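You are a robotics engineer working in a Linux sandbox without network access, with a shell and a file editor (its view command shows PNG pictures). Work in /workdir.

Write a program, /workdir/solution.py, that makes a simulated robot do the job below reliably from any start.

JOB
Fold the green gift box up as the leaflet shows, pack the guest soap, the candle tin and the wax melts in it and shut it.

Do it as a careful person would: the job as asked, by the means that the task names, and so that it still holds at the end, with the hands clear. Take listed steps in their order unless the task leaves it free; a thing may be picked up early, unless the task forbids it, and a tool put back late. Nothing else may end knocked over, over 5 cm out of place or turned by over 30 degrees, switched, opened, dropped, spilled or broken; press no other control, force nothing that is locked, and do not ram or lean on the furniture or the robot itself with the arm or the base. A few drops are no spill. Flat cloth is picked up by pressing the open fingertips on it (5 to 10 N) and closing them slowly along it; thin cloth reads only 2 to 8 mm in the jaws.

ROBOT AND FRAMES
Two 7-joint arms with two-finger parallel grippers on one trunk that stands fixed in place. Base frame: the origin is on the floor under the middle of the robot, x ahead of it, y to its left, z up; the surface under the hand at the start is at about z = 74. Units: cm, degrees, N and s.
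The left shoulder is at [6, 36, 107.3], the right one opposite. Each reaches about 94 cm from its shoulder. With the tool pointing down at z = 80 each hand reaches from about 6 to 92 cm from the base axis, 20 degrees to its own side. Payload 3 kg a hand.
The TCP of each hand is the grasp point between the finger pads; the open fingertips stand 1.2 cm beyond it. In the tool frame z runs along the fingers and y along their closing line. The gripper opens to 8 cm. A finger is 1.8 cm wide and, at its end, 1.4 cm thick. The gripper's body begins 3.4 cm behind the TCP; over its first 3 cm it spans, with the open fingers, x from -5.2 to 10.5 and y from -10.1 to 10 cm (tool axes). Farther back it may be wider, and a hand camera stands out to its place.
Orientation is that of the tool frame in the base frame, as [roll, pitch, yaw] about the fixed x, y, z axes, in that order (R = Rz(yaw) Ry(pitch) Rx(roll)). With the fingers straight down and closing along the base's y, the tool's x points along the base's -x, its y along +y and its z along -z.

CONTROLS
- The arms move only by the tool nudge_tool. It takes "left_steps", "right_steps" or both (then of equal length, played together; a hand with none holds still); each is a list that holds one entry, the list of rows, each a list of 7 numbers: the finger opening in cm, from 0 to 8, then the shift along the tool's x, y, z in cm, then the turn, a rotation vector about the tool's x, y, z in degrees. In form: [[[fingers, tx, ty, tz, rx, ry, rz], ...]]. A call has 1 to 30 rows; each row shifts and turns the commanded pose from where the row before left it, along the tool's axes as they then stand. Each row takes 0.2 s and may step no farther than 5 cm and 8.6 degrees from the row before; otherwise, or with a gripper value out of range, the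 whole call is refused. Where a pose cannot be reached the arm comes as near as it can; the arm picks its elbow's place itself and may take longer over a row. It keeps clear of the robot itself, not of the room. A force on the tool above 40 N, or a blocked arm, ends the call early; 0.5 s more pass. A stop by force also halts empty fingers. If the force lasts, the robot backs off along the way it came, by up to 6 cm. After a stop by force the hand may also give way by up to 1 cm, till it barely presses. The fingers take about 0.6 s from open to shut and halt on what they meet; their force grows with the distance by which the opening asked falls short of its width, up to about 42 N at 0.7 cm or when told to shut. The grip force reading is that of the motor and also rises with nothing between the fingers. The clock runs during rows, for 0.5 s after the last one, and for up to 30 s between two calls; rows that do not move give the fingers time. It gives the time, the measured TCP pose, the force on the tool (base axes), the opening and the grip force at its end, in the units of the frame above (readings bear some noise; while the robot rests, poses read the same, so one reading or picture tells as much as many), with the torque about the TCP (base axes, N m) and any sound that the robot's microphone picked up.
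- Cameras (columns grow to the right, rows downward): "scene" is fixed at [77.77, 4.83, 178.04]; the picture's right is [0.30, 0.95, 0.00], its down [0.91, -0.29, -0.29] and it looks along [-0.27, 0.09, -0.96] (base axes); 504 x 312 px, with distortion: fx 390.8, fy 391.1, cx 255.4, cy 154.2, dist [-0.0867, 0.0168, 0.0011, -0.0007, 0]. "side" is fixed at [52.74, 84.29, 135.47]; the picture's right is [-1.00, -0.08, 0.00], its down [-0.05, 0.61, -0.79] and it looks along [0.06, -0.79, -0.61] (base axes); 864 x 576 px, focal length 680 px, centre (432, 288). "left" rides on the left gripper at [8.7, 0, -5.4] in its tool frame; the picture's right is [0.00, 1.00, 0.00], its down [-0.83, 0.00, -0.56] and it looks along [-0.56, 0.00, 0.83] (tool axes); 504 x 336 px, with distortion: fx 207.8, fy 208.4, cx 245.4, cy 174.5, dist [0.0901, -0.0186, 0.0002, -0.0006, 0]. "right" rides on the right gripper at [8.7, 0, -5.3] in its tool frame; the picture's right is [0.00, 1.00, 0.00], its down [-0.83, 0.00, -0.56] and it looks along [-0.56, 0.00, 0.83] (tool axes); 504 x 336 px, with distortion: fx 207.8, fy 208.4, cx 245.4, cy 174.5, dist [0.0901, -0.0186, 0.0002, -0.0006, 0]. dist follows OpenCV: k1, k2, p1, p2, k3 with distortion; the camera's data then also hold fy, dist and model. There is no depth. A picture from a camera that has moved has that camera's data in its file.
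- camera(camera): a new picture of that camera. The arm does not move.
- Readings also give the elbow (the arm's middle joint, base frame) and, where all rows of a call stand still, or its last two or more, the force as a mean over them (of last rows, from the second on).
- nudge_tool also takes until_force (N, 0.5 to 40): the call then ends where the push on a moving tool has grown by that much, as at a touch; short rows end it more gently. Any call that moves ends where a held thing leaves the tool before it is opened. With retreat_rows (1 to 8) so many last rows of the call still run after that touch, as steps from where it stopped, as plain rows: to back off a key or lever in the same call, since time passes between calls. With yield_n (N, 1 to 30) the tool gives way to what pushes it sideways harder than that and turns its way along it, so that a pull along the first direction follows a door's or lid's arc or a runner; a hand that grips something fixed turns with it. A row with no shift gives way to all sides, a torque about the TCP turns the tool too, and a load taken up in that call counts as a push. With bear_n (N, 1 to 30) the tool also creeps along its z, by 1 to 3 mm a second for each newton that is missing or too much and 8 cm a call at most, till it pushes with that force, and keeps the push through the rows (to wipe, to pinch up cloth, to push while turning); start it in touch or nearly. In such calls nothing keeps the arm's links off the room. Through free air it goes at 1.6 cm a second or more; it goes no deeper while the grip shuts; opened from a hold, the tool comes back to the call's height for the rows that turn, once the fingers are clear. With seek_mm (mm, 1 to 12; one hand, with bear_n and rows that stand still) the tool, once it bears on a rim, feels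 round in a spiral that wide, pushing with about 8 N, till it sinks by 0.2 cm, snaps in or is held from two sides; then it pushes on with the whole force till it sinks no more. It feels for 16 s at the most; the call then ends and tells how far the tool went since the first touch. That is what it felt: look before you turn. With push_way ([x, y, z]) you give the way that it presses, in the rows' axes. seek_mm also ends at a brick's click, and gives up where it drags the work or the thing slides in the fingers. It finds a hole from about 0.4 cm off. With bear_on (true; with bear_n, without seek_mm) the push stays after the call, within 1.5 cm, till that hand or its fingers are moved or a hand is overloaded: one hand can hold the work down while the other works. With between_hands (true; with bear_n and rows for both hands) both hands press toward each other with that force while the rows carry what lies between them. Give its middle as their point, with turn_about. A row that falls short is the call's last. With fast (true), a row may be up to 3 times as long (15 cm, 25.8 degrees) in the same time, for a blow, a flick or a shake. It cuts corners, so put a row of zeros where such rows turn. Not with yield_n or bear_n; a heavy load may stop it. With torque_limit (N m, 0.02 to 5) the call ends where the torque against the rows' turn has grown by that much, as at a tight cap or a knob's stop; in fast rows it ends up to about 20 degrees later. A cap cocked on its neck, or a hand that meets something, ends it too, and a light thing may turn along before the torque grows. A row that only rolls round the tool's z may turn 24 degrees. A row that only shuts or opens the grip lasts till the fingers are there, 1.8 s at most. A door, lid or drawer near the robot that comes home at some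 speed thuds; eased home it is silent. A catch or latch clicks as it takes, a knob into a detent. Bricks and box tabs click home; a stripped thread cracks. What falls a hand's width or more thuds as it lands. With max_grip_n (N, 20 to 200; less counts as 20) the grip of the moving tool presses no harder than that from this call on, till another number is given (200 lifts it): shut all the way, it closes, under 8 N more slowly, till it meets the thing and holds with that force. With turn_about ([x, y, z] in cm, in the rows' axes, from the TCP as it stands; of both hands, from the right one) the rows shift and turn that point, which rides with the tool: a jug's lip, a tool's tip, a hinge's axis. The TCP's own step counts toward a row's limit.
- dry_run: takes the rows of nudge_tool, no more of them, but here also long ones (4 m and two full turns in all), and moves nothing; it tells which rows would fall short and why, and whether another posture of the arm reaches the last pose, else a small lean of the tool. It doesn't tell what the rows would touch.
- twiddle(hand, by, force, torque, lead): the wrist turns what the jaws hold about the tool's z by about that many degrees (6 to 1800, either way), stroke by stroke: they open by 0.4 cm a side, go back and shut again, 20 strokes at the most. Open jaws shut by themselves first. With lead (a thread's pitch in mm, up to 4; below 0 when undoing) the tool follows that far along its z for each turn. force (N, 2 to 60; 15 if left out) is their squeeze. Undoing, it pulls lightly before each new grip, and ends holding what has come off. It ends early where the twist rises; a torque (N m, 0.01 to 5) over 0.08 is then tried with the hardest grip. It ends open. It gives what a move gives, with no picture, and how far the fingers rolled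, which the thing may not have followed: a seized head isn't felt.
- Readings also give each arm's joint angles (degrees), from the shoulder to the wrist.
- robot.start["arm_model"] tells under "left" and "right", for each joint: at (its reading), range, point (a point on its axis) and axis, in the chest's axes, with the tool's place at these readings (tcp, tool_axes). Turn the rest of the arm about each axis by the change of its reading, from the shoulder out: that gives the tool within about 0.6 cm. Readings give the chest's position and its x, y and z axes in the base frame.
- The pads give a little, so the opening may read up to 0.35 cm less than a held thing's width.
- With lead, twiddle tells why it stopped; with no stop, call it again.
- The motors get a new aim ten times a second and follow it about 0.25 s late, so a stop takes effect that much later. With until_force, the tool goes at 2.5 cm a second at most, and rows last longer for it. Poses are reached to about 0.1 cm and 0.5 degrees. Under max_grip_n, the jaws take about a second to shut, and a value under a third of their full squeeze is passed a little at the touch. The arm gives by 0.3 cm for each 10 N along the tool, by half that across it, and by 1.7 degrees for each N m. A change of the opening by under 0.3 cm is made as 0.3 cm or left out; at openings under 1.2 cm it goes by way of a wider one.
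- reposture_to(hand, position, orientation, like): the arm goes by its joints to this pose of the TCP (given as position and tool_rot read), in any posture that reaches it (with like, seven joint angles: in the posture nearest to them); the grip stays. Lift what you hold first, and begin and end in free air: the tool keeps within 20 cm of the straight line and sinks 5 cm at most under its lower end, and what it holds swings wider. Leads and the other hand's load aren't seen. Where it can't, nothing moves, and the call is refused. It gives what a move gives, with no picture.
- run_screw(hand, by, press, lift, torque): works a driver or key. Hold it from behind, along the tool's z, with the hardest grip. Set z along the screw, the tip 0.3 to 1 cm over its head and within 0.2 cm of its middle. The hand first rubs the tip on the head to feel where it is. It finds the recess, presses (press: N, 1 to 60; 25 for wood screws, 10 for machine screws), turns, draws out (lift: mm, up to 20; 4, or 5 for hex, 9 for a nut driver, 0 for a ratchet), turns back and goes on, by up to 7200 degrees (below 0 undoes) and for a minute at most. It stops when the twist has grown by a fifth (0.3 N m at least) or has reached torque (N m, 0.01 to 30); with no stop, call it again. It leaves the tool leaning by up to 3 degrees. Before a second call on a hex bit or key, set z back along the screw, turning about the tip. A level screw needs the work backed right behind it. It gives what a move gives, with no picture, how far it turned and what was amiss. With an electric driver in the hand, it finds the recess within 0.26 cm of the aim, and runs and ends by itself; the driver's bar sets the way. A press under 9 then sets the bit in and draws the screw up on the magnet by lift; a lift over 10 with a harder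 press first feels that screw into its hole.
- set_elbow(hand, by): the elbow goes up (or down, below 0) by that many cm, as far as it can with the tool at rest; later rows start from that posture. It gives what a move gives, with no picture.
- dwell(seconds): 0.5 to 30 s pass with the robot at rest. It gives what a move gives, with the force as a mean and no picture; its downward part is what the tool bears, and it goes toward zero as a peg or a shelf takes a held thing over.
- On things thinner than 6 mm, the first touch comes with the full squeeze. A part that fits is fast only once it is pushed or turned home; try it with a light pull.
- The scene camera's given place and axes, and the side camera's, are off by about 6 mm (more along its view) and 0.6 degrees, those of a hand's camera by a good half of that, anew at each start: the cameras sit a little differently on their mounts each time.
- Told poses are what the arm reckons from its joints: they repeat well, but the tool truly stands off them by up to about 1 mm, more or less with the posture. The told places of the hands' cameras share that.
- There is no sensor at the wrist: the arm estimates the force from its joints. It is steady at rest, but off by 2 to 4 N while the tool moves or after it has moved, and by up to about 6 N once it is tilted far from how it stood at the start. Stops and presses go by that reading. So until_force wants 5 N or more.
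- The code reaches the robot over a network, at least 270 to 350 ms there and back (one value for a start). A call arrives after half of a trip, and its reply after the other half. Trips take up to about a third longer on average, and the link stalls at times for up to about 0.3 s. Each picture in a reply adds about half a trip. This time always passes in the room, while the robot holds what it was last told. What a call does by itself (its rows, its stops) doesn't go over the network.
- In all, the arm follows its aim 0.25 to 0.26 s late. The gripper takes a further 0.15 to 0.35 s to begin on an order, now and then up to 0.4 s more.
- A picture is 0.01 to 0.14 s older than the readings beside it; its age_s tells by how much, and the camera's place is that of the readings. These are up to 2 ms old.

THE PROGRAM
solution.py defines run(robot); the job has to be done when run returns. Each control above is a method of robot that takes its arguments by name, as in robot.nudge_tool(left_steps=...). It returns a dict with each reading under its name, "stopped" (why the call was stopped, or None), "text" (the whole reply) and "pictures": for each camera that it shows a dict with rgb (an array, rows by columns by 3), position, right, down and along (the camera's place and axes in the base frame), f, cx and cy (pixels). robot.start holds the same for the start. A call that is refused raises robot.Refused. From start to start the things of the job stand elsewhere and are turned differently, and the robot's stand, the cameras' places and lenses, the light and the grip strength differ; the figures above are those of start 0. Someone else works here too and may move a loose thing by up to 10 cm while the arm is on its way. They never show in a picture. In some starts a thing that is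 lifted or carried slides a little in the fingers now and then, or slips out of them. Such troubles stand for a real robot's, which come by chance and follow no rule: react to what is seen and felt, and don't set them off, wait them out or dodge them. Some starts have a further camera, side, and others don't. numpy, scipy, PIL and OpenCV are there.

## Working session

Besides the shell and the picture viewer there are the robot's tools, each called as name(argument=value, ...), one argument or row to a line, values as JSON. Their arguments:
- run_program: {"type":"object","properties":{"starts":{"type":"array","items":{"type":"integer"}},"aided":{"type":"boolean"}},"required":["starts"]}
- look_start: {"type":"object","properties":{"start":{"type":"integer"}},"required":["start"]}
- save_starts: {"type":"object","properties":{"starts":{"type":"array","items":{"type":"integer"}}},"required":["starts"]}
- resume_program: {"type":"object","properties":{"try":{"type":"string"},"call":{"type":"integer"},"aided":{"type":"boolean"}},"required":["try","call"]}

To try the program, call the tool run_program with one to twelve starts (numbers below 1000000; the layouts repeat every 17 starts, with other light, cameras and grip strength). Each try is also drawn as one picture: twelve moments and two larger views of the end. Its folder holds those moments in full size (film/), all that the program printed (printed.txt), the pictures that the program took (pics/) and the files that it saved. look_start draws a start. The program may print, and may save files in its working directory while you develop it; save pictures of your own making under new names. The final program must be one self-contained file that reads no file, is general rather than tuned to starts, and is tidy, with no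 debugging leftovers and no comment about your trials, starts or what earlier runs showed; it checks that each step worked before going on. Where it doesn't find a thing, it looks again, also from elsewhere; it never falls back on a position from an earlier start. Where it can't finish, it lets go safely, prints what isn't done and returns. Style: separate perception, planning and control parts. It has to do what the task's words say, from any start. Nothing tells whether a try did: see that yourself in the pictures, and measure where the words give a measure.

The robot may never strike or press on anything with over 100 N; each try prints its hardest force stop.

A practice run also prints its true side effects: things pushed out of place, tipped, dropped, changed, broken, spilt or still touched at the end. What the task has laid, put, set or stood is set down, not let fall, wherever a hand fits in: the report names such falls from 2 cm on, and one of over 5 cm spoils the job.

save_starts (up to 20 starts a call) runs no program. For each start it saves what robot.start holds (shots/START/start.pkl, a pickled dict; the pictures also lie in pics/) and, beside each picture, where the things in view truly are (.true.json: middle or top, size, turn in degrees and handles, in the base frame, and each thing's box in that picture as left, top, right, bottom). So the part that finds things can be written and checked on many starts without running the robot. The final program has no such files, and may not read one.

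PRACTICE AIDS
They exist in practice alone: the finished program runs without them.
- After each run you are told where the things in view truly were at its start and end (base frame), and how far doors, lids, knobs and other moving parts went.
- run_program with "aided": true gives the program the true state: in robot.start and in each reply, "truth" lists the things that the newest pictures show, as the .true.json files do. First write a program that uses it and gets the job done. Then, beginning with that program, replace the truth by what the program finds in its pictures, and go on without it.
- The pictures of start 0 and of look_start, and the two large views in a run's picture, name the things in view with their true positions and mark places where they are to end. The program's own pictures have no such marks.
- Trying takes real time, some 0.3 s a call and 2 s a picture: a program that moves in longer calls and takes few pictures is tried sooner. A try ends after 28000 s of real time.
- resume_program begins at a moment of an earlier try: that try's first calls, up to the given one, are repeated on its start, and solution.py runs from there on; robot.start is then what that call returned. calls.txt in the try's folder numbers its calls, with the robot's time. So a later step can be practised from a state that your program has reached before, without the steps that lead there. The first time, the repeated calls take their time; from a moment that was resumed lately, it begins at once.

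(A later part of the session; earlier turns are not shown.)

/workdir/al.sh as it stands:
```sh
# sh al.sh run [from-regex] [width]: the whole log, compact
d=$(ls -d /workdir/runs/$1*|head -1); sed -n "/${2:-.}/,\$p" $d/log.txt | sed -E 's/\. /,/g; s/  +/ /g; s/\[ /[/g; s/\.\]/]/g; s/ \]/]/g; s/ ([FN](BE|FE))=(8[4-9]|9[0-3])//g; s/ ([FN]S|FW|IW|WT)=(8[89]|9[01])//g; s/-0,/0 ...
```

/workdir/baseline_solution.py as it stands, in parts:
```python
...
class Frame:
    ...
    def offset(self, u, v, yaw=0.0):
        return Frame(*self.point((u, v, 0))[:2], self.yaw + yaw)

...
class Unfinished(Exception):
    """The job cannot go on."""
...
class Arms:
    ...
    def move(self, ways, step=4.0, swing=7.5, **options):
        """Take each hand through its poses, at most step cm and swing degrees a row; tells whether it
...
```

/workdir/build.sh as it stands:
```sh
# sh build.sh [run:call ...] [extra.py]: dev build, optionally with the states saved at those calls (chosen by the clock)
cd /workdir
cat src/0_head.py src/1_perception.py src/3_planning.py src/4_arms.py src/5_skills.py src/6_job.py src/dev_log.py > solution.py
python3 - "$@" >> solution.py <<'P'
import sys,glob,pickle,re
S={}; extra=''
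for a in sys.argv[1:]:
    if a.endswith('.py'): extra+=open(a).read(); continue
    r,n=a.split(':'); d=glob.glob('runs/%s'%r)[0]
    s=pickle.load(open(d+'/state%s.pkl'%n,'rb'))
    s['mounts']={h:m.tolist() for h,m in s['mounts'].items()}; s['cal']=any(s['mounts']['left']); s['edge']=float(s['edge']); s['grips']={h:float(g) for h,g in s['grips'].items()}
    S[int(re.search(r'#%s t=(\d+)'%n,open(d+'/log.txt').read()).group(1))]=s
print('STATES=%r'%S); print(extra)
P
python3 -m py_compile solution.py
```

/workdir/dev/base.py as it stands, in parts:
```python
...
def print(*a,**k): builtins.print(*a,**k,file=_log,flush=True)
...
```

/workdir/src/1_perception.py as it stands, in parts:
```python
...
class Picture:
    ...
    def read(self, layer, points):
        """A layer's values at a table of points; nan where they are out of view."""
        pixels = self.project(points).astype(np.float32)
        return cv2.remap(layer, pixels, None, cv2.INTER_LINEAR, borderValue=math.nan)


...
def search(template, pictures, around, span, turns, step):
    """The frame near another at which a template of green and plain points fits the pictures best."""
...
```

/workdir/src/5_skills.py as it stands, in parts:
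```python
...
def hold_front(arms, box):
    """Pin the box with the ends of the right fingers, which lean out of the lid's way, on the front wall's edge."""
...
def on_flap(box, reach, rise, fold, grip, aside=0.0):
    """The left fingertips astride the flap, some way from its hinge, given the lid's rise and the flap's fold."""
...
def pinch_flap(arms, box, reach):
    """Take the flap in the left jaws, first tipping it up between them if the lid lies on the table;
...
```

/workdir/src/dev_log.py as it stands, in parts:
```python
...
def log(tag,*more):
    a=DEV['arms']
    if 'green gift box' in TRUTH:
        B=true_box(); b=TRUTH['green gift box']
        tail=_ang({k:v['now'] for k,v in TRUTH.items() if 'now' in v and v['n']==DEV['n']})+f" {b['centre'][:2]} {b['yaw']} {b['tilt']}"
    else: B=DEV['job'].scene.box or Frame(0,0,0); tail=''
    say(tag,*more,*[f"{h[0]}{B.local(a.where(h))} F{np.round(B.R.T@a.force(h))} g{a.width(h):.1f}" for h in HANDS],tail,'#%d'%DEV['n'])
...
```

```bash
cd /workdir && cat lock.sh; sh al.sh 113_start7 '== crease the front' 200 | grep -v '^ITEMS' | sed -n 1,50p; for s in 9 1 3 6 12; do sh al.sh 113_start$s '== crease the front' 200 | grep -E '^(front up|SEEN|over|\(pressed)' | head -4; done
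```

```text
# sh lock.sh run: compact view of the lock steps
sed -n '/== lock the front wall/,/== crease the back/p' runs/$1/log.txt | grep -E "${2:-^(over|\(|centred|tabs|seated|HEARD|STOP|==|SEEN)}" | sed -E 's/\. /,/g; s/  +/ /g; s/ l\[[^]]*\] F\[[^]]*\] g[0-9.]+//; s/ ([FN](BE|FE|w|S)|F|L|BW)=-?[0-9]+//g; s/\[ /[/g; s/\.\]/]/g; s/ \]/]/g; s/ \[[0-9.]+, ([0-9.-]+)\] -?[0-9.]+ [0-9]+ #/ y\1 #/' | cut -c1-120
== crease the front wall 0 #198 t=401
front up l[0.0 8.9 0.3] F[-5, 3,19] g7.9 r[0.0 -5.9 8.8] F[2,-1, 2] g6.0 FS=77 FW=76 IW=41 NS=75 WT=9 [54.9, 6.6] 2.0 0 #205
OFF left [0.1 0.1 -0.8] [42, -1,-29,135, 0, 45, 16] #207
OFF left [0.1 0.0 -0.8] [37, 20,-33,108, 13, 76, -0] #209
SEEN 0.9 [54.9 6.5] 2.1 FS=76 Fw=18 F=19 FW=39 IW=9 NS=75 Nw=18 err [0.0 -0.0] 0.1 IW=-16 WT=8 #211
== lock the front wall 0 #211 t=433
OFF left [0.0 0.1 -0.8] [38, 7,-20,135, 4, 39,-74] #212
OFF left [0.0 0.0 -0.8] [32, 24, -9,132, 37, 24,-97] #213
ears pressed l[0.1 8.5 5.2] F[-2, 2,15] g6.8 r[5, -11.9 23.0] F[-2,-1, 0] g8.0 FS=78 Fw=17 IW=25 NS=79 Nw=16 [54.9, 6.6] 2.0 0 #216
ears pressed l[0.1 8.5 5.0] F[-1, 0,14] g6.1 r[5.0 -11.9 23.0] F[-2,-1, 0] g8.0 FS=82 Fw=17 IW=25 NS=83 Nw=16 [54.9, 6.6] 2.0 0 #217
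ears pressed l[0.1 8.5 4.6] F[-3, 0,14] g5.2 r[5, -11.9 23.0] F[-2,-1, 0] g8.0 FS=87 Fw=17 IW=25 NS=87 Nw=16 [54.9, 6.6] 2.0 0 #218
over l[0.1 8.5 4.6] F[-2, 1,14] g5.2 r[0.1 -9.8 5.6] F[-1,-5, 2] g5.2 FS=87 IW=49 NS=87 WT=16 [54.9, 6.6] 2.0 0 #220
(pressed l[0.1 8.5 4.5] F[-2, 0,15] g5.1 r[0.1 -9.3 3.8] F[1,-1,11] g5.3 IW=52 WT=69 [54.9, 6.6] 2.0 0 #221
(-6.6, 4.1, 10, 3.4) l[0.1 8.6 4.6] F[-2, 0,15] g5.2 r[0.0 -8.1 3.9] F[1,0, 2] g3.5 FW=87 IW=47 WT=80 [54.9, 6.5] 2.0 0 #222
(-6.2, 3.9, 0, 2.8) l[0.1 8.6 4.6] F[-2,0,14] g5.2 r[0.0 -7.4 3.9] F[0,-1, 2] g2.8 IW=49 WT=79 [54.9, 6.5] 2.0 0 #223
(-5.4, 3, 0, 3.5) l[0.1 8.6 4.6] F[-2, 0,14] g5.2 r[0.1 -7.0 3.0] F[0,-2, 4] g3.5 IW=52 WT=80 [54.9, 6.5] 2.0 0 #224
(-5.4, 1.1, 0, 3.5) l[0.1 8.6 4.5] F[-2, 1,14] g5.2 r[0.1 -7.1 1.1] F[0,-3, 2] g3.6 IW=65 WT=82 [54.9, 6.5] 2.0 0 #225
STOP stopped in row 3 (right hand): the held thing left the tool; the commanded pose is now the measured one #226
(-6.4, 1.3, 0, 2.4) l[0.1 8.6 4.5] F[-2, 1,14] g5.2 r[0.0 -7.6 1.2] F[-4,-1,-1] g2.4 BW=1 IW=77 WT=85 [54.9, 6.6] 2.0 1 #227
STOP stopped in row 3 (right hand): the held thing left the tool; the commanded pose is now the measured one #228
(-7.2, 1.6, 0, 1.6) l[0.0 8.4 4.5] F[-2,-1,16] g5.2 r[-0.0 -8.0 1.5] F[1, 3,-1] g1.6 BW=0 IW=101 WT=70 [55.0, 6.7] 2.0 0 #229
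centred l[-0.0 8.2 11.9] F[-1, 0, 0] g5.4 r[-0.0 -8.2 1.7] F[-1, 1, 0] g0.9 BW=-1 IW=107 WT=73 [55.0, 6.9] 2.0 0 #231
tabs 5 1.2 l[-0.0 8.2 11.9] F[-1, 1, 0] g5.4 r[-0.0 -8.2 1.2] F[0,0, 1] g1.2 IW=109 WT=70 [55.0, 6.9] 2.0 0 #232
tabs 5 0.0 l[-0.0 8.2 11.9] F[-1, 0, 0] g5.4 r[0, -8.2 1.2] F[-1,-1, 5] g0.9 IW=110 WT=70 [55.0, 6.9] 2.0 0 #233
tabs 18 0.0 l[-0.1 8.1 11.9] F[-1, 1, 0] g5.4 r[0.0 -8.3 1.2] F[-6,-4,18] g0.9 IW=110 WT=70 [55.0, 7.0] 2.0 0 #234
STOP stopped in row 3 (right hand): the force on the tool passed its limit at 40 N (the readings are from after the stop); the commanded pose is now the measured one #235
SETBACK stopped in row 3 (right hand): the force on the tool passed its limit at 40 N (the readings are from l[-0.0 8.3 11.9] F[-1, 1, 1] g5.4 r[-0.0 -8.1 0.8] F[-1,-1, 2] g1.3 IW=106 WT=70 [55.0, 6.8
SEEN 0.9 [55.0 6.4] 2.1 FS=79 Fw=18 F=19 FW=50 IW=50 NS=79 Nw=18 err [0.0 -0.0] 0.1 IW=-11 #243
== lock the front wall 1 #243 t=498
ears pressed l[0.2 8.5 5.2] F[-3, 1,14] g6.9 r[4.9 -11.9 23.0] F[-2,-1, 2] g8.0 FS=79 Fw=17 IW=61 NS=83 Nw=16 [55.0, 6.5] 2.0 0 #248
ears pressed l[0.2 8.5 4.8] F[-3, 1,15] g6.0 r[4.9 -11.9 23.0] F[-2,-1, 2] g8.0 FS=85 Fw=17 IW=61 NS=87 Nw=16 [55.0, 6.5] 2.0 0 #249
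ears pressed l[0.2 8.5 4.6] F[-4,0,14] g5.3 r[4.9 -11.9 23.0] F[-2,-1, 2] g8.0 Fw=17 IW=61 Nw=16 [55.0, 6.5] 2.0 0 #250
(pressed l[0.0 7.3 4.4] F[0,-4,15] g5.3 r[0.1 -8.7 4.4] F[-1, 4, 3] g3.0 FBE=105 FS=92 FW=74 IW=68 NBE=104 NS=92 WT=53 [55.1, 7.5] 1.0 0 #252
(-6.6, 4.1, 10, 3.4) l[0, 7.4 4.4] F[1,-1,14] g5.3 r[0.1 -8.9 4.5] F[-4, 6,14] g3.5 FBE=105 FS=92 FW=74 IW=74 NBE=104 NS=92 WT=48 [55.1, 7.5] 1.0 0 #253
(-6.2, 3.9, 0, 2.8) l[0.1 7.4 4.4] F[0,-3,15] g5.3 r[0.0 -8.4 4.7] F[-5,-3,16] g2.8 FBE=105 FS=92 FW=78 IW=87 NBE=104 NS=92 WT=39 [55.1, 7.4] 2.0 0 #254
(-5.4, 3, 0, 3.5) l[0.1 7.4 4.4] F[-1,-2,16] g5.3 r[0.0 -8.0 3.1] F[-1, 2, 4] g3.5 FBE=105 FS=92 FW=86 IW=92 NBE=104 NS=92 WT=52 [55.1, 7.4] 2.0 0 #255
(-5.4, 1.1, 0, 3.5) l[0.1 7.5 4.5] F[1,-2,14] g5.3 r[0.0 -8, 1.1] F[1,0,1] g3.5 FBE=105 FS=92 IW=95 NBE=104 NS=92 WT=64 [55.1, 7.4] 2.0 0 #256
(-6.4, 1.3, 0, 2.4) l[0.1 7.5 4.5] F[1,-2,14] g5.3 r[0.0 -8.4 1.3] F[-1, 4,-0] g2.4 FBE=105 FS=92 IW=105 NBE=104 NS=92 WT=66 [55.1, 7.4] 2.0 0 #257
(-7.2, 1.6, 0, 1.6) l[0.0 7.5 4.5] F[0,0,15] g5.3 r[0.1 -8.6 1.5] F[0, 5,-1] g1.7 BW=1 FBE=104 FS=92 IW=111 NBE=103 NS=92 WT=69 [55.1, 7.4] 1.0 1 #258
OFF left [-0.0 0.0 -0.8] [24, 15, -2,134, 25, 28,-87] #259
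centred l[0.1 8.2 11.7] F[-1,0, 1] g5.4 r[0.1 -8.3 1.7] F[-1,-1,-0] g0.9 BW=-1 IW=107 WT=73 [55.0, 6.8] 2.0 0 #260
tabs 5 1.2 l[0.0 8.3 11.7] F[-1,-1, 1] g5.4 r[0.0 -8.2 1.0] F[-2, 1, 2] g1.2 IW=109 WT=70 [55.1, 6.7] 2.0 0 #261
tabs 5 0.0 l[0.0 8.1 11.7] F[-1,0, 1] g5.4 r[0.1 -8.3 1,] F[-6,-2,14] g0.9 IW=108 WT=72 [55.1, 6.9] 2.0 0 #262
tabs 18 0.0 l[0.0 8.1 11.7] F[-1,0, 1] g5.4 r[0.1 -8.3 1,] F[-5,-3,18] g0.9 IW=108 WT=72 [55.1, 6.9] 2.0 0 #263
STOP stopped in row 3 (right hand): the force on the tool passed its limit at 45 N (the readings are from after the stop); the commanded pose is now the measured one #264
SETBACK stopped in row 3 (right hand): the force on the tool passed its limit at 45 N (the readings are from l[0.0 8.2 11.7] F[-1,0, 1] g5.4 r[0.1 -8.2 0.8] F[-2,-1, 3] g1.8 IW=109 WT=70 [55.1, 6.8] 2
OFF left [-0.0 -0.0 -0.8] [24, 8, -4,134, 21, 34,-84] #266
OFF left [0.0 -0.0 -0.8] [19, -2, -9,137, 17, 43,-90] #268
OFF left [0.0 -0.0 -0.8] [17, 17,-11,108, 6, 76, 6] #270
SEEN 0.9 [55.2 6.9] 2.1 FS=78 Fw=18 F=19 FW=49 IW=52 NS=79 Nw=18 err [0.1 0.0] 0.1 IW=-10 WT=5 #272
front up l[0.1 8.9 0.3] F[-3, 2,19] g7.9 r[-0.0 -5.9 8.7] F[0,-4, 2] g6.0 FS=78 FW=74 IW=43 NS=75 WT=9 [62.4, 6.1] 1.0 0 #200
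SEEN 0.9 [62.4 6.0] 0.9 FS=78 Fw=18 F=19 FW=38 IW=9 NS=75 Nw=18 err [0.0 -0.0] -0.1 IW=-17 WT=8 #206
over l[0.2 8.5 4.5] F[1,0,16] g5.1 r[0.0 -9.8 5.7] F[0,-7,-0] g5.2 BW=0 IW=50 WT=14 [62.4, 6.2] 1.0 0 #215
(pressed l[0.2 8.5 4.5] F[1,-1,16] g5.1 r[0.0 -9.3 3.8] F[0,-3, 8] g5.3 IW=50 WT=68 [62.4, 6.2] 1.0 0 #216
front up l[-0.0 8.9 0.3] F[-5,-3,20] g8.0 r[0.1 -6.1 8.6] F[1,-2, 2] g6.0 FS=77 FW=66 IW=59 NS=75 WT=10 [51.9, 5.1] -4.0 0 #192
SEEN 0.9 [51.9 4.9] -3.3 FS=77 Fw=18 F=19 FW=39 IW=9 NS=76 Nw=18 err [0.0 -0.1] 0.7 FW=8 IW=-24 WT=8 #198
over l[0.1 8.4 4.5] F[0,-2,15] g5.2 r[0.1 -9.7 5.7] F[0,-1, 2] g5.3 FS=92 FW=85 IW=64 WT=10 [51.9, 5.1] -4.0 0 #209
(pressed l[0.1 8.4 4.5] F[0,-2,15] g5.2 r[0.1 -9.3 3.7] F[0, 1, 6] g5.3 FS=92 IW=115 WT=12 [51.9, 5.1] -4.0 0 #210
front up l[0.0 9.0 0.3] F[-4, 3,19] g8.0 r[0.0 -5.7 8.6] F[1,1,0] g6.0 FS=77 FW=83 IW=30 NS=74 WT=6 [58.2, 5.7] 0.0 0 #190
SEEN 0.9 [58.3 5.7] 0.2 FS=77 Fw=18 F=19 FW=41 IW=9 NS=74 Nw=18 err [0.2 -0.0] 0.2 IW=-14 WT=8 #196
over l[0.1 8.4 4.5] F[-1, 1,15] g5.2 r[0.0 -10, 5.7] F[2,-4, 3] g5.2 BW=1 FS=92 IW=45 WT=19 [58.2, 5.8] 0.0 1 #205
(pressed l[0.2 8.4 4.6] F[-2, 1,15] g5.2 r[0.0 -9.3 3.8] F[1,4,7] g5.3 FS=92 IW=43 WT=77 [58.2, 5.8] 0.0 0 #206
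front up l[0.0 9.1 0.3] F[-7, 3,19] g7.9 r[-0.0 -5.7 8.8] F[0,-1, 1] g6.0 FS=77 FW=79 IW=38 NS=75 WT=8 [51.7, 4.5] 1.0 0 #199
SEEN 0.9 [51.7 4.6] 1.2 FS=76 Fw=18 F=19 FW=40 IW=9 NS=75 Nw=18 err [0.0 0.1] 0.2 IW=-15 WT=8 #206
over l[0.1 8.5 4.6] F[-2,-1,15] g5.2 r[0.1 -9.6 5.7] F[1,-4, 2] g5.2 IW=49 WT=16 [51.7, 4.5] 1.0 0 #214
(pressed l[0.1 8.6 4.6] F[-2,0,14] g5.2 r[0.1 -9.1 3.7] F[0, 1, 5] g5.3 IW=48 WT=75 [51.7, 4.5] 1.0 0 #215
front up l[-0.0 9.0 0.3] F[-7, 2,19] g8.0 r[0.0 -5.9 8.7] F[3,0,1] g6.0 FS=77 FW=75 IW=43 NS=76 WT=9 [50.6, 5.8] -1.0 0 #219
SEEN 0.9 [50.7 5.8] -0.8 FS=77 Fw=18 F=19 FW=39 IW=9 NS=76 Nw=18 err [0.2 0.0] 0.2 IW=-17 WT=8 #225
over l[0.2 8.6 4.5] F[-3,-1,15] g5.2 r[0.2 -9.8 5.7] F[1,-3, 2] g5.2 IW=50 WT=14 [50.6, 5.8] -1.0 0 #234
(pressed l[0.2 8.6 4.5] F[-3,-1,15] g5.2 r[0.2 -9.2 3.8] F[2,2,8] g5.3 FS=92 IW=52 WT=71 [50.6, 5.8] -1.0 0 #235
```

```bash
cd /workdir && grep -n "back wall" baseline_solution.py | head -30; sed -n '/^def raise_back/,/^def /p;/^def behind_lid/,/^def on_lid/p' baseline_solution.py; for s in 9 3 6 7 12; do sh al.sh 113_start$s '== raise the back' 200 | grep -E '^(flap pinched|led|lid let|SEEN)' | head -6 | sed -E 's/ r\[[^]]*\] F\[[^]]*\] g[0-9.]+//'; done
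```

```text
138:        'back wall': ('floor', (0, END_HINGE), V, strip(END_HINGE, SIDE_HINGE, 13.65, SIDE_HINGE)),
139:        'lid': ('back wall', (0, 13.65), V, strip(13.65, WING_HINGE, FLAP_HINGE, WING_HINGE)),
1248:    """Lift the lid by its flap, which rests at the angle fold, to crease the back wall."""
1268:    """The left fingertips behind the lid while it rises with the back wall."""
1274:    """Push the lid from behind until the back wall stands, and let it spring back."""
1282:    """Crease the lid's flap, lift the lid by it and crease the back wall; the front wall is held."""
1288:    if box['back wall'] < 4:
1296:    """A point on the outside of the lid, which stands at an angle to the upright back wall."""
1303:    """One left fingertip on the lid; as the lid comes down, the other backs up the back wall."""
1520:        left = (u, 22, 29) if guesses[0]['lid'] > 60 else (u, 37, 27) if guesses[0]['back wall'] > 10 else (u, 22, z)
1601:        steps = [('fold the box', scene.box and scene.box.locked and scene.box['back wall'] >= 20),
1666:        self.repeat('crease the back wall', lambda: scene.box['back wall'] >= 20,
1667:                    lambda _: crease_back(arms, scene.box), lambda: scene.box.folded({'back wall': 33, 'flap': 61}))
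1680:                    lambda: scene.box.folded({'back wall': 88, 'lid': 92, 'flap': 88}), tries=4)
1683:        return self.scene.box['back wall'] + self.scene.box['lid'] > 180 - angle
def behind_lid(box, v, z):
    return box.pose((0, v, z), crosswise('left', 32), OPEN, (-HALF_FINGER, 0, TIP))


def pushing_lid(box, rise):
    """The left fingertips behind the lid while it rises with the back wall."""
    reach = np.interp(rise, [30, 90], [20, 17.5])
    return behind_lid(box, END_HINGE + reach * cos(rise), CARD / 2 + reach * sin(rise))


def raise_back(arms, box):
def raise_back(arms, box):
    """Push the lid from behind until the back wall stands, and let it spring back."""
    """Push the lid from behind until the back wall stands, and let it spring back."""
    arms.reach({'left': [behind_lid(box, 37, 20), behind_lid(box, 37, 5)]})
    arms.reach({'left': [behind_lid(box, 37, 20), behind_lid(box, 37, 5)]})
    arms.move({'left': [behind_lid(box, 28.5, 3.4)]}, step=1)
    arms.move({'left': [behind_lid(box, 28.5, 3.4)]}, step=1)
    arms.move({'left': [pushing_lid(box, rise) for rise in range(10, 101, 5)]}, step=1.5)
    arms.move({'left': [pushing_lid(box, rise) for rise in range(10, 101, 5)]}, step=1.5)
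    arms.move({'left': [pushing_lid(box, rise) for rise in range(95, 29, -5)]}, step=2)
    arms.move({'left': [pushing_lid(box, rise) for rise in range(95, 29, -5)]}, step=2)




def crease_back(arms, box):
def crease_back(arms, box):
    """Crease the lid's flap, lift the lid by it and crease the back wall; the front wall is held."""
    pinch_front(arms, box)
    fold = box['flap']
    if fold < 45:
        crease_flap(arms, box, 120)
        fold = 62
    if box['back wall'] < 4:
        lift_lid(arms, box, fold)
    raise_back(arms, box)
    arms.move({'left': [behind_lid(box, 36, 12)]})
    arms.grip('right', 4)


def on_lid(angle, reach, off=0.0):
SEEN 0.9 [61.3 2.0] -3.7 LOCKED Fw=18 F=19 Nw=18 err [0.1 -0.1] 0.3 #246
flap pinched l[1.8 30.0 0.7] F[4,-1,-1] g0.3 Fw=17 F=74 L=2 Nw=16 [61.3, 1.9] -4.0 0 #257
led (50, 35) 0.2 l[1.7 22.4 17.0] F[2,-1,-0] g0.3 Fw=17 F=32 L=13 Nw=16 [61.4, 2.0] -4.0 2 #258
led (92, -4) 0.2 l[1.9 7.8 22.0] F[3, 1,-2] g0.3 Fw=17 F=-6 L=10 Nw=16 [61.4, 2.1] -4.0 2 #259
led (30, 22) 0.2 l[1.7 27.2 11.2] F[0, 1,-1] g0.3 Fw=17 F=21 Nw=16 [61.4, 2.2] -4.0 1 #260
lid let go l[1.7 32.4 17.8] F[3, 5,-2] g5.0 F=18 L=-0 [61.4, 2.2] -4.0 0 #261
flap pinched l[2.3 30.0 0.7] F[1,-3, 1] g0.3 Fw=17 F=74 L=1 Nw=16 [58.3, 6.0] 1.0 0 #238
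led (50, 35) 0.2 l[2.2 22.2 17.0] F[2,3,0] g0.3 Fw=17 F=32 L=14 Nw=16 [58.3, 6.2] 1.0 2 #239
led (92, -4) 0.2 l[2.1 7.7 22.0] F[0, 2,-1] g0.3 Fw=17 F=-6 L=10 Nw=16 [58.3, 6.2] 1.0 2 #240
led (30, 22) 0.2 l[2.3 27.2 11.1] F[1,0, 0] g0.3 Fw=17 F=22 Nw=16 [58.3, 6.3] 1.0 1 #241
lid let go l[2.4 32.4 17.8] F[1, 1,-1] g5.0 Fw=17 F=18 L=-0 [58.3, 6.3] 1.0 0 #242
SEEN 0.9 [58.5 6.2] 0.7 LOCKED BW=28 Fw=18 F=19 Nw=18 err [0.2 -0.0] -0.3 #247
flap pinched l[1.9 30.0 0.6] F[-1,-4, 2] g0.3 Fw=17 F=74 L=1 Nw=17 [51.9, 5.0] 1.0 0 #249
led (50, 35) 0.2 l[1.9 22.3 16.9] F[0, 2, 1] g0.3 Fw=17 F=32 L=15 Nw=17 [51.9, 5.1] 1.0 2 #250
led (92, -4) 0.2 l[2.0 7.9 22.0] F[1,2,0] g0.3 Fw=17 F=-6 L=10 Nw=17 [51.9, 5.1] 1.0 1 #251
led (30, 22) 0.2 l[1.9 27.2 11.0] F[-2,-3, 1] g0.3 Fw=17 F=22 Nw=17 [51.9, 5.2] 1.0 1 #252
lid let go l[1.9 32.4 17.7] F[0, 0,-0] g5.0 Fw=17 F=18 L=-0 [51.9, 5.2] 1.0 0 #253
SEEN 0.9 [52.0 5.2] 1.4 LOCKED BW=28 Fw=18 F=19 Nw=18 err [0.1 0.0] 0.4 #259
flap pinched l[1.7 30.0 0.7] F[-1,-2, 0] g0.3 Fw=17 F=74 L=1 Nw=16 [55.5, 7.3] 2.0 0 #314
led (50, 35) 0.2 l[1.7 22.3 17.1] F[1, 1,-0] g0.3 Fw=17 F=32 L=14 Nw=16 [55.5, 7.4] 2.0 2 #315
led (92, -4) 0.2 l[2.0 7.8 22.0] F[0, 1, 0] g0.3 Fw=17 F=-6 L=10 Nw=16 [55.5, 7.4] 3.0 1 #316
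led (30, 22) 0.2 l[1.7 27.2 11.2] F[-2,-1, 1] g0.3 Fw=17 F=21 Nw=16 [55.5, 7.5] 2.0 0 #317
lid let go l[1.6 32.4 17.8] F[-2, 0, 1] g5.0 F=18 [55.5, 7.5] 2.0 0 #318
SEEN 0.9 [55.5 7.4] 2.6 LOCKED BW=29 Fw=18 F=19 Nw=18 err [0.0 -0.0] 0.6 #323
flap pinched l[1.9 30.2 0.6] F[0,-3, 0] g0.3 Fw=17 F=75 Nw=17 [50.8, 6.0] -1.0 0 #266
led (50, 35) 0.2 l[1.9 22.4 17.0] F[1, 0,-2] g0.3 Fw=17 F=32 L=14 Nw=17 [50.8, 6.2] -1.0 1 #267
led (92, -4) 0.2 l[2.2 7.9 22.0] F[1, 0,-1] g0.3 Fw=17 F=-6 L=10 Nw=17 [50.7, 6.2] 0.0 0 #268
led (30, 22) 0.2 l[1.9 27.5 11.2] F[0, 1, 3] g0.3 Fw=17 F=22 Nw=17 [50.8, 6.2] -1.0 0 #269
lid let go l[2.0 32.6 17.7] F[1,1,1] g5.0 Fw=17 F=18 [50.8, 6.2] -1.0 0 #270
SEEN 0.9 [50.9 6.2] -0.7 LOCKED BW=29 Fw=18 F=19 Nw=18 err [0.1 0.0] 0.3 #275
```

```bash
cd /workdir && for d in runs/10[0-3]_start* runs/9[0-9]_start*; do f=$d/log.txt; [ -f $f ] || continue; l=$(sed -n '/== crease the back/,/^SEEN/p' $f | grep -vE '^(==|SEEN|OFF|STOP)' | sed -E 's/ [lr]\[[^]]*\] F\[[^]]*\] g[0-9.]+//g; s/ ([FN](BE|FE|w|S)|FW|IW|WT)=-?[0-9]+//g; s/ \[[0-9.]+, [0-9.-]+\] -?[0-9.]+//' | tr '\n' '|'); [ -n "$l" ] && echo "$d $l"; done | cut -c1-200 | tail -40
```

```text
runs/102_start1 front pinched 0 #271|bent F=122 0 #274|flap creased F=62 0 #276|flap pinched F=62 0 #278|lifted F=59 L=14 1 #279|lid let go F=62 L=-1 0 #281|back up F=62 L=14 1 #285|back let go F=62 0
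runs/102_start13 front pinched 0 #261|bent F=119 0 #264|flap creased F=60 0 #266|flap pinched F=62 0 #268|lifted F=59 L=14 1 #269|lid let go F=60 L=-1 0 #271|back up F=60 L=14 0 #275|back let go F=60 
runs/102_start3 front pinched 0 #251|bent F=122 0 #254|flap creased F=62 0 #256|flap pinched F=62 0 #258|lifted F=59 L=14 0 #259|lid let go F=62 L=-1 0 #261|back up F=58 L=14 0 #265|back let go F=57 L
runs/102_start6 front pinched 0 #258|bent F=122 0 #261|flap creased F=62 0 #263|flap pinched F=62 0 #265|lifted F=59 L=14 1 #266|lid let go F=61 L=-1 0 #268|back up F=59 L=14 1 #272|back let go F=59 L
runs/102_start7 front pinched 0 #263|bent F=124 L=0 0 #266|flap creased F=63 0 #268|flap pinched F=62 0 #271|lifted F=59 L=14 1 #272|lid let go F=62 0 #274|back up F=59 L=12 0 #278|back let go F=59 0 
runs/102_start9 front pinched 0 #260|bent F=128 L=1 0 #264|flap creased F=66 0 #266|flap pinched F=62 0 #268|lifted F=58 L=14 0 #269|lid let go F=62 L=-1 0 #271|back up F=59 L=12 0 #275|back let go F=
```

```bash
cd /workdir && cat dev/x_nopack.py; cat > dev/x_lift.py <<'P'
PULL=0.0
def raise_back(arms, box):
    hold_front(arms, box)
    start=(*pinch_flap(arms, box, 0.6),0)
    for end,n in (((24,18,PULL),6),((48,10,PULL),4),((92,-4,PULL),2),((30,22,PULL),1)):
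        way=np.linspace(start,end,4*n+1)[1:]
        for part in np.split(way,n):
            arms.move({'left': [on_flap(box.offset(0,p), 0.6, r, f, 0.0) for r,f,p in part]}, step=1.5)
            log('led %s'%part[-1])
        start=end
    arms.move({'left': [on_flap(box, out, 30, 22, 5.0) for out in (.6,.6,.6, 9)]})
    log('lid let go')
    raise Unfinished('test')
P
sh build.sh 113_start1:290 dev/x_lift.py
```

```text
def _do(self):
    self.prepare(); self.fold()
Job.do = _do
```

resume_program(
  try="113_start1",
  call=290,
  aided=true,
)

```text
start 1: the program ran to its end; ended at 655 s after 26 calls; force stops 0; side effects: none; picture: runs/114_start1/film.png
truly, at the start (base frame, cm): green gift box middle [57.3, 4.2, 74.1], turned -13.0 degrees; guest soap middle [42.4, -15.7, 75.1], turned 46.0 degrees; green gift box inside top [57.3, 4.3, 74.3], turned -13.0 degrees; candle tin middle [71.3, -14.5, 75.1], turned -150.0 degrees; wax melts middle [74.8, -27.8, 75.0], turned -30.0 degrees; green gift box back wall middle [59.9, 15.0, 74.1], turned to -0.0 degrees (shut 90.0, open 0.0); green gift box left back ear middle [49.5, 17.4, 74.1], turned to 0.0 degrees (shut 90.0, open 0.0); green gift box inner wall middle [53.4, -12.2, 74.1], turned to 0.0 degrees (shut 90.0, open 0.0); green gift box lid middle [62.3, 25.4, 74.1], turned to 0.0 degrees (shut 90.0, open 0.0); green gift box left side middle [46.9, 6.6, 74.1], turned to 0.0 degrees (shut 90.0, open 0.0); green gift box left lid wing middle [53.0, 27.9, 74.1], turned to 0.0 degrees (shut 90.0, open 0.0); green gift box wall top middle [54.1, -9.5, 74.1], turned to -0.0 degrees (shut 90.0, open 0.0); green gift box right back ear middle [70.2, 12.5, 74.1], turned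 to 0.0 degrees (shut 90.0, open 0.0); green gift box front wall middle [54.7, -6.7, 74.1], turned to -0.0 degrees (shut 90.0, open 0.0); green gift box right lid wing middle [71.8, 23.5, 74.1], turned to 0.0 degrees (shut 90.0, open 0.0); green gift box left front ear middle [44.3, -4.3, 74.1], turned to -0.0 degrees (shut 90.0, open 0.0)
truly, at the end (base frame, cm): green gift box middle [52.2, 5.9, 74.1], turned -3.0 degrees; guest soap middle [42.3, -23.9, 75.1], turned 47.0 degrees; green gift box inside top [52.2, 6.1, 74.3], turned -3.0 degrees; candle tin middle [71.3, -14.5, 75.1], turned -150.0 degrees; wax melts middle [74.8, -27.8, 75.0], turned -30.0 degrees; green gift box wall top middle [51.8, -2.4, 79.2], turned to 86.9 degrees (shut 90.0, open 0.0); green gift box front wall middle [51.7, -2.7, 76.7], turned to 89.4 degrees (shut 90.0, open 0.0); green gift box inner wall middle [51.8, -2.0, 76.7], turned to 92.2 degrees (shut 90.0, open 0.0); green gift box left front ear middle [46.5, -2.1, 76.7], turned to 89.6 degrees (shut 90.0, open 0.0); green gift box right front ear middle [57.0, -2.7, 76.7], turned to 89.6 degrees (shut 90.0, open 0.0); green gift box lid flap middle [53.8, 34.1, 85.9], turned to 5.1 degrees (shut 90.0, open 0.0); green gift box left side middle [44.1, 6.4, 76.7], turned to 89.2 degrees (shut 90.0, open 0.0); green gift box right side middle [60.4, 5.5, 76.7], turned to 89.1 degrees (shut 90.0, open 0.0); green gift box left back ear middle [47.3, 14.8, 76.7], turned to 85.0 degrees (shut 90.0, open 0.0); green gift box right back ear middle [58.1, 14.3, 76.7], turned to 83.0 degrees (shut 90.0, open 0.0); green gift box lid middle [53.3, 26.1, 79.7], turned to 28.6 degrees (shut 90.0, open 0.0)
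truly, parts that move: green gift box back wall turns from 90 (shut) to 0 (open) degrees: -0 at the start, -3.3 to 7.9 on the way, 7.9 at the end; green gift box left back ear turns from 90 (shut) to 0 (open) degrees: 0 at the start, -10.3 to 169.9 on the way, 85 at the end; green gift box inner wall turns from 90 (shut) to 0 (open) degrees: 0 at the start, 0 to 140 on the way, 92.2 at the end; green gift box lid turns from 90 (shut) to 0 (open) degrees: 0 at the start, -1.8 to 70.1 on the way, 28.6 at the end; green gift box left side turns from 90 (shut) to 0 (open) degrees: 0 at the start, 0 to 142 on the way, 89.2 at the end; green gift box left lid wing turns from 90 (shut) to 0 (open) degrees: 0 at the start, 0 to 41.5 on the way, 16.7 at the end; green gift box wall top turns from 90 (shut) to 0 (open) degrees: -0 at the start, -0 to 88.7 on the way, 86.9 at the end; green gift box right back ear turns from 90 (shut) to 0 (open) degrees: 0 at the start, -16.4 to 168.2 on the way, 83 at the end
Stopped: test. Not done: fold the box, pack the guest soap, pack the candle tin, pack the wax melts, shut the box.
```

```bash
cd /workdir && sh al.sh 114 . 200 | sed -E 's/ (Fw|Nw|IW|WT)=[0-9]+//g'; ls runs/114_start1 runs/114_start1/film | head -40
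```

```text
== raise the back wall 0 #0 t=598
front held l[4.8 21.4 23.0] F[2,-1,-1] g8.0 r[0.1 -8.6 5.3] F[-5,-2,20] g8.0 FBE=80 [52.0, 5.5] -3.0 0 #5
flap tipped l[1.8 28.3 3.2] F[1,1,1] g5.4 r[0.1 -8.5 5.2] F[-3,-6,20] g8.0 F=77 [52.1, 5.1] -3.0 0 #8
flap between l[1.8 29.8 0.8] F[1,0,1] g1.4 r[0.1 -8.5 5.2] F[-2,-6,20] g8.0 F=69 [52.1, 5.1] -3.0 0 #9
flap pinched l[1.8 30.0 0.7] F[-1,-3, 1] g0.3 r[0.1 -8.6 5.2] F[-1,-3,19] g8.0 F=75 [52.1, 5.3] -3.0 0 #10
led [4, 66.3 0,] l[1.8 30.0 2.1] F[1,-5, 0] g0.3 r[0.1 -8.5 5.2] F[-1,-3,20] g8.0 F=65 L=3 [52.1, 5.3] -3.0 0 #11
led [8, 56.6 0,] l[1.8 29.9 3.6] F[-1,-2,-2] g0.3 r[0.1 -8.5 5.2] F[-1,-3,20] g8.0 F=55 L=4 [52.1, 5.3] -3.0 0 #12
led [12,47, 0] l[1.8 29.8 5.1] F[-1,-3,-2] g0.3 r[0.1 -8.6 5.2] F[-1,-3,20] g8.0 F=46 L=6 [52.1, 5.3] -3.0 1 #13
led [16, 37.3 0,] l[1.9 29.5 6.4] F[-1,-1, 0] g0.3 r[0.1 -8.6 5.2] F[-1,-3,20] g8.0 F=36 L=8 [52.1, 5.3] -3.0 1 #14
led [20, 27.6 0,] l[1.8 29.1 7.9] F[-1, 0,-0] g0.3 r[0.1 -8.6 5.2] F[-1,-3,19] g8.0 F=26 L=9 [52.1, 5.3] -3.0 1 #15
led [24,18, 0] l[1.8 28.5 9.2] F[0,1,1] g0.3 r[0.2 -8.7 5.2] F[0,-3,20] g8.0 F=16 L=11 [52.1, 5.4] -3.0 1 #16
led [30,16, 0] l[1.9 27.4 11.2] F[-2, 2,-1] g0.3 r[0.2 -8.6 5.2] F[0,-3,20] g8.0 F=14 L=14 [52.1, 5.4] -3.0 1 #17
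led [36,14, 0] l[1.8 26.3 13.1] F[1, 1,-1] g0.3 r[0.2 -8.7 5.2] F[0,-3,18] g8.0 F=11 L=18 [52.1, 5.4] -3.0 2 #18
led [42,12, 0] l[1.8 24.8 14.9] F[-2, 1,-2] g0.3 r[0.1 -8.7 5.2] F[0,-4,19] g8.0 F=8 L=24 [52.2, 5.4] -3.0 2 #19
led [48,10, 0] l[1.8 23.1 16.4] F[-2, 1,-1] g0.3 r[0.1 -8.7 5.2] F[0,-4,19] g8.0 F=4 L=30 [52.2, 5.4] -3.0 2 #20
led [70, 3, 0] l[1.7 16.0 20.8] F[0,-1,-0] g0.3 r[0.0 -8.9 5.2] F[-1,-7,20] g8.0 F=-6 L=51 [52.2, 5.4] -3.0 5 #21
led [92,-4, 0] l[1.7 7.5 22.0] F[1, 0,-1] g0.3 r[0.0 -9.2 5.2] F[-1,-8,20] g8.0 F=-19 L=70 [52.3, 5.7] -3.0 9 #22
led [30,22, 0] l[1.8 26.8 11.3] F[1,-1, 0] g0.3 r[0.0 -9.0 4.9] F[0,0,20] g8.0 F=14 L=30 [52.2, 5.9] -3.0 0 #23
lid let go l[1.7 32.0 17.8] F[0,-2,-1] g5.0 r[0.0 -9.0 4.9] F[1,-1,19] g8.0 F=5 L=29 [52.2, 5.9] -3.0 0 #24
STOPPED test l[1.7 32.0 17.8] F[0,-2,-1] g5.0 r[0.0 -9.0 4.9] F[1,-1,19] g8.0 F=5 L=29 [52.2, 5.9] -3.0 0 #24
OFF right [-0.0 0.0 -1.1] [30, 22, -1, 131, 83, 32,-134] #26
END t=654 real=95 l[1.8 35.1 21.7] F[1,-1, 0] g5.0 r[-0.0 -12.1 8.0] F[-1, 2, 1] g8.0 FBE=83 F=5 L=29 [52.2, 5.9] -3.0 0 #26
runs/114_start1:
calls.txt
film
film.png
log.txt
pics
printed.txt
q.txt
solution.py
state0.pkl

runs/114_start1/film:
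00_0s.png
01_22s.png
02_58s.png
03_82s.png
04_108s.png
05_156s.png
06_196s.png
07_279s.png
08_346s.png
09_432s.png
10_602s.png
11_655s.png
```

```bash
cd /workdir && python3 - <<'P'
import glob,re
def num(k,l):
    m=re.search(r'\b%s=(-?\d+)'%k,l); return m.group(1) if m else '-'
for d in sorted(glob.glob('runs/*_start*'),key=lambda d:int(d[5:].split('_')[0])):
    n=int(d[5:].split('_')[0])
    if n<88: continue
    try: L=open(d+'/log.txt').read().splitlines()
    except: continue
    i=[k for k,l in enumerate(L) if l.startswith('front up')]
    if not i: continue
    out=d[5:]+' up FW%s IW%s'%(num('FW',L[i[-1]]),num('IW',L[i[-1]]))
    for l in L[i[-1]:]:
        if l.startswith('over '): out+=' | over %s/%s/%s'%(num('FW',l),num('WT',l),num('IW',l))
        if l.startswith('(pressed'): out+=' pr %s/%s'%(num('WT',l),num('IW',l))
        if l.startswith('SETB'): out+=' SETB'
        if l.startswith('SEEN'):
            e=l.split('err')[0]
            out+=' [%s ears %s %s]'%('L' if 'LOCKED' in l else 'FW'+num('FW',e),num('FBE',e),num('NBE',e))
            if 'LOCKED' in l: break
    print(out)
P
```

```text
088_start3 up FW83 IW30 [FW40 ears 93 91] | over 91/27/49 [FW43 ears 92 90] | over 52/37/72 SETB [FW49 ears 93 90] | over 52/39/71 SETB [FW49 ears 93 90]
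088_start1 up FW78 IW37 [FW38 ears 92 91] | over 91/27/50 [FW41 ears 90 90] | over 51/37/72 SETB [FW48 ears 93 92] | over 52/39/72 SETB [FW48 ears 93 92]
088_start13 up FW77 IW31 [FW37 ears 90 90] | over 91/34/43 [L ears 90 90]
088_start7 up FW82 IW28 [FW40 ears 92 90] | over 91/30/46 [L ears 92 90]
095_start5 up FW78 IW36 [FW38 ears 94 94] | over 90/19/46 pr 68/50 [L ears 93 93]
095_start0 up FW74 IW43 [FW37 ears 93 91] | over 91/15/49 pr 71/51 [L ears 93 90]
095_start8 up FW83 IW25 [FW39 ears 91 92] | over 91/27/38 pr 68/40 [L ears 90 92]
095_start2 up FW85 IW23 [FW39 ears 91 90] | over 91/29/37 pr 82/36 [L ears 91 90]
095_start4 up FW82 IW28 [FW40 ears 89 90] | over 91/22/43 pr 79/40 [L ears 88 89]
097_start16 up FW76 IW39 [FW39 ears 93 91] | over 91/16/46 pr 78/44 [L ears 93 91]
097_start14 up FW70 IW53 [FW38 ears 90 90] | over 90/12/56 pr 16/110 [FW48 ears 87 88] pr 41/83 [FW48 ears 89 90] pr 42/82 [L ears 90 90]
097_start12 up FW76 IW44 [FW40 ears 92 91] | over 91/14/54 pr 66/57 [L ears 92 90]
097_start11 up FW80 IW36 [FW40 ears 90 90] | over 91/17/48 pr 71/49 [L ears 88 90]
097_start10 up FW82 IW23 [FW38 ears 90 91] | over 91/26/36 pr 75/34 [L ears 90 91]
097_start15 up FW77 IW40 [FW38 ears 91 94] | over 91/16/46 pr 84/42 [FW50 ears 90 94] pr 61/62 [L ears 91 95]
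102_start3 up FW76 IW41 [FW39 ears 90 88] | over 91/14/50 pr 72/51 [L ears 88 87]
102_start9 up FW76 IW41 [FW39 ears 91 90] | over 91/14/48 pr 74/48 [L ears 91 90]
102_start7 up FW78 IW38 [FW40 ears 91 92] | over 91/16/48 pr 74/47 [L ears 90 92]
102_start13 up FW78 IW38 [FW40 ears 91 91] | over 91/18/48 pr 79/45 [L ears 91 91]
102_start1 up FW74 IW45 [FW38 ears 92 91] | over 91/14/50 pr 66/54 [L ears 92 90]
102_start6 up FW76 IW40 [FW38 ears 93 90] | over 91/16/50 pr 71/50 [L ears 92 90]
104_start3 up FW84 IW24 [FW39 ears 90 89] | over 91/26/37 pr 86/34 [L ears 86 86]
104_start13 up FW75 IW40 [FW38 ears 89 89] | over 91/18/47 pr 78/44 [L ears 88 88]
113_start12 up FW75 IW43 [FW39 ears 91 89] | over 91/14/50 pr 71/52 [L ears 88 88]
113_start1 up FW66 IW59 [FW39 ears 91 93] | over 85/10/64 pr 12/115 [FW47 ears 79 85] pr 27/96 [L ears 81 86]
113_start6 up FW79 IW38 [FW40 ears 89 91] | over 91/16/49 pr 75/48 [L ears 89 91]
113_start9 up FW74 IW43 [FW38 ears 90 92] | over 91/14/50 pr 68/50 [L ears 89 91]
113_start7 up FW76 IW41 [FW39 ears 91 90] | over 91/16/49 pr 69/52 SETB [FW50 ears 91 89] pr 53/68 SETB [FW49 ears 91 90] pr 54/69 [L ears 91 89]
113_start3 up FW83 IW30 [FW41 ears 89 90] | over 91/19/45 pr 77/43 [L ears 88 89]
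```

```bash
cd /workdir && for s in 9 3 6 12 7; do echo "# $s"; sh lock.sh 113_start$s '^(centred|tabs|seated|HEARD|STOP)' | sed -E 's/ y[0-9.-]+ #.*//; s/FW=[0-9]+ //' | tail -n 12 | cut -c1-90; done; grep -n '^ *23[2-6]' runs/113_start7/calls.txt | cut -c1-600
```

```text
# 9
centred r[-0.13 -8.33 1.78] F[0,-0,-0] g1.0 IW=108 WT=70
tabs 5 1.2 r[-0.09 -8.31 0.83] F[-0,-1, 2] g1.3 IW=108 WT=70
tabs 5 0.0 r[-0.08 -8.41 0.81] F[-1,-2, 5] g0.9 IW=108 WT=73
tabs 18 0.0 r[-0.05 -8.39 0.81] F[-6,-3,18] g0.9 IW=107 WT=73
HEARD click, click #228
tabs 18 1.2 r[-0.04 -8.24 0.6] F[-6,-2,19] g1.2 IW=91 WT=88
seated r[-0.01 -8.22 0.59] F[-11, -5, 30] g1.3 IW=90 WT=89
seated r[-0, -8.2 0.58] F[-10, -5, 30] g1.6 IW=90 WT=89
# 3
centred r[0.03 -8.27 1.81] F[0,2,1] g1.0 IW=109 WT=70
tabs 5 1.2 r[-0.04 -8.25 0.85] F[0,2,0] g1.3 IW=102 WT=77
tabs 5 0.0 r[0.05 -8.36 0.85] F[0,2,6] g0.9 IW=102 WT=78
tabs 18 0.0 r[0.06 -8.36 0.85] F[-5,-2,18] g0.9 IW=102 WT=78
HEARD click, click #218
tabs 18 1.2 r[0.11 -8.2 0.67] F[-2, 0,18] g1.3 IW=91 WT=88
seated r[0.13 -8.15 0.65] F[-8,-3,31] g1.3 IW=90 WT=90
seated r[0.15 -8.09 0.66] F[-9,-4,32] g1.6 IW=90 WT=90
# 6
STOP stopped in row 3 (right hand): the held thing left the tool; the commanded pose is no
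STOP stopped in row 1 (right hand): the held thing left the tool; the commanded pose is no
centred r[0.06 -8.27 1.73] F[1,1,0] g0.9 IW=106 WT=74
tabs 5 1.2 r[0.08 -8.26 1.23] F[1,1,1] g1.2 IW=104 WT=74
tabs 5 0.0 r[0.04 -8.28 1.21] F[-0,-0, 7] g0.9 IW=105 WT=76
tabs 18 0.0 r[0.06 -8.27 1.21] F[-2,-3,16] g0.9 IW=104 WT=76
HEARD click, click #229
tabs 18 1.2 r[-0, -8.12 0.74] F[-5,-0,18] g1.2 IW=96 WT=84
seated r[0.01 -8.12 0.7] F[-9,-1,29] g1.3 IW=90 WT=89
seated r[0.02 -8.09 0.7] F[-10, -2, 32] g1.6 IW=90 WT=89
# 12
centred r[0.22 -8.3 1.79] F[1,2,2] g1.0 IW=109 WT=70
tabs 5 1.2 r[0.22 -8.26 1.36] F[2,2,2] g1.3 IW=103 WT=76
tabs 5 0.0 r[0.26 -8.34 1.35] F[1,1,7] g0.9 IW=104 WT=77
tabs 18 0.0 r[0.26 -8.43 1.34] F[-1,-0,19] g0.9 IW=103 WT=77
HEARD click, click #247
tabs 18 1.2 r[0.15 -8.2 0.72] F[-4, 1,18] g1.2 IW=93 WT=86
seated r[0.16 -8.19 0.69] F[-8,-0,29] g1.2 IW=90 WT=89
seated r[0.17 -8.17 0.69] F[-6, 0,30] g1.6 IW=90 WT=89
# 7
tabs 5 1.2 r[0.09 -8.2 1.01] F[-2, 1, 2] g1.2 IW=109 WT=70
tabs 5 0.0 r[0.16 -8.38 1,] F[-6,-2,14] g0.9 IW=108 WT=72
tabs 18 0.0 r[0.18 -8.36 1,] F[-5,-3,18] g0.9 IW=108 WT=72
STOP stopped in row 3 (right hand): the force on the tool passed its limit at 45 N (the re
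centred r[-0.17 -8.29 1.83] F[-1, 1,-0] g0.9 IW=108 WT=72
tabs 5 1.2 r[-0.13 -8.16 1.2] F[-1, 1, 1] g1.2 IW=109 WT=70
tabs 5 0.0 r[-0.13 -8.37 1.18] F[-4,-3,11] g0.9 IW=108 WT=72
tabs 18 0.0 r[-0.12 -8.36 1.17] F[-6,-4,17] g0.9 IW=108 WT=72
HEARD click, click #294
tabs 18 1.2 r[-0.18 -8.17 0.72] F[-6,-0,18] g1.2 IW=96 WT=83
seated r[-0.16 -8.12 0.68] F[-11, -3, 30] g1.3 IW=90 WT=89
seated r[-0.16 -8.1 0.67] F[-11, -3, 29] g1.6 IW=90 WT=89
232:232 479.1 s nudge_tool
233:233 481.9 s nudge_tool
234:234 484.0 s nudge_tool
235:235 485.3 s nudge_tool
236:236 487.7 s nudge_tool
```

```bash
cd /workdir && for s in 9 3 6 7 12; do sed -n '/== fold the wings/,$p' runs/113_start$s/log.txt | grep -E '^SEEN' | cut -c1-150 | head -4; echo; done
```

```text
SEEN 0.92 [62.41  1.86] -1.9 LOCKED BW=23 FBE=91 Fw=91 F=19 NBE=92 Nw=90 err [0.11 0.06] 0.1  #293
SEEN 0.43 [62.41 -1.38] -1.4 LOCKED BW=25 FBE=92 Fw=95 F=60 NBE=93 Nw=95 err [ 0.01 -3.28] 0.6 Nw=6 #310
SEEN 0.92 [62.48  1.71] -1.7 LOCKED BW=28 FBE=88 Fw=92 F=60 NBE=90 Nw=88 err [ 0.08 -0.19] 0.3  #316
SEEN 0.89 [62.48  1.86] -1.7 LOCKED BW=28 FBE=91 Fw=91 F=60 NBE=91 Nw=90 err [ 0.08 -0.04] 0.3  #338

SEEN 0.93 [59.49  6.14] 2.3 LOCKED BW=22 FBE=89 Fw=89 F=19 NBE=90 Nw=90 err [0.19 0.04] 0.3  #272
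SEEN 0.92 [59.55  6.16] 2.6 LOCKED BW=28 FBE=88 Fw=89 F=60 NBE=88 Nw=90 err [ 0.15 -0.04] 0.6  #291
SEEN 0.91 [59.53  6.21] 2.6 LOCKED BW=28 FBE=88 Fw=89 F=60 NBE=89 Nw=90 err [0.13 0.01] 0.6  #310
SEEN 0.91 [59.54  6.22] 2.6 LOCKED BW=28 FBE=89 Fw=89 F=60 NBE=89 Nw=90 err [0.14 0.02] 0.6  #332

SEEN 0.93 [52.63  5.2 ] 2.5 LOCKED BW=23 FBE=90 Fw=90 F=19 NBE=92 Nw=91 err [0.03 0.1 ] -0.5  #283
SEEN 0.92 [52.7   5.27] 2.7 LOCKED BW=28 FBE=88 Fw=90 F=60 NBE=90 Nw=92 err [0.1  0.07] -0.3  #300
SEEN 0.92 [52.69  5.29] 2.7 LOCKED BW=28 FBE=89 Fw=90 F=60 NBE=90 Nw=92 err [0.09 0.09] -0.3  #323
SEEN 0.91 [52.7   5.25] 2.7 LOCKED BW=28 FBE=89 Fw=90 F=60 NBE=90 Nw=92 err [0.1  0.05] -0.3  #345

SEEN 0.92 [52.92  5.98] -3.9 LOCKED BW=28 FBE=91 Fw=18 F=19 NBE=90 Nw=18 err [ 0.12 -0.02] 0.1  #332
SEEN 0.92 [53.83  5.92] -2.2 LOCKED BW=23 FBE=92 Fw=91 F=19 NBE=91 Nw=92 err [0.03 0.12] -0.2  #357
SEEN 0.93 [53.89  5.92] -2.0 LOCKED BW=28 FBE=90 Fw=91 F=60 NBE=89 Nw=92 err [0.09 0.02] 0.0  #373
SEEN 0.91 [53.9   5.98] -2.0 LOCKED BW=28 FBE=92 Fw=91 F=60 NBE=90 Nw=92 err [ 0.1  -0.02] 0.0  #394

SEEN 0.94 [48.46  4.84] -3.8 LOCKED BW=28 FBE=90 Fw=18 F=19 NBE=88 Nw=18 err [0.16 0.04] 0.2  #285
SEEN 0.94 [49.24  4.85] -2.5 LOCKED BW=24 FBE=91 Fw=90 F=19 NBE=89 Nw=92 err [0.14 0.15] -0.5  #309
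SEEN 0.93 [49.3  4.9] -2.3 LOCKED BW=28 FBE=89 Fw=91 F=60 NBE=87 Nw=92 err [0.1 0. ] -0.3  #325
SEEN 0.92 [49.31  4.93] -2.3 LOCKED BW=28 FBE=90 Fw=91 F=60 NBE=88 Nw=92 err [0.11 0.03] -0.3  #349
```

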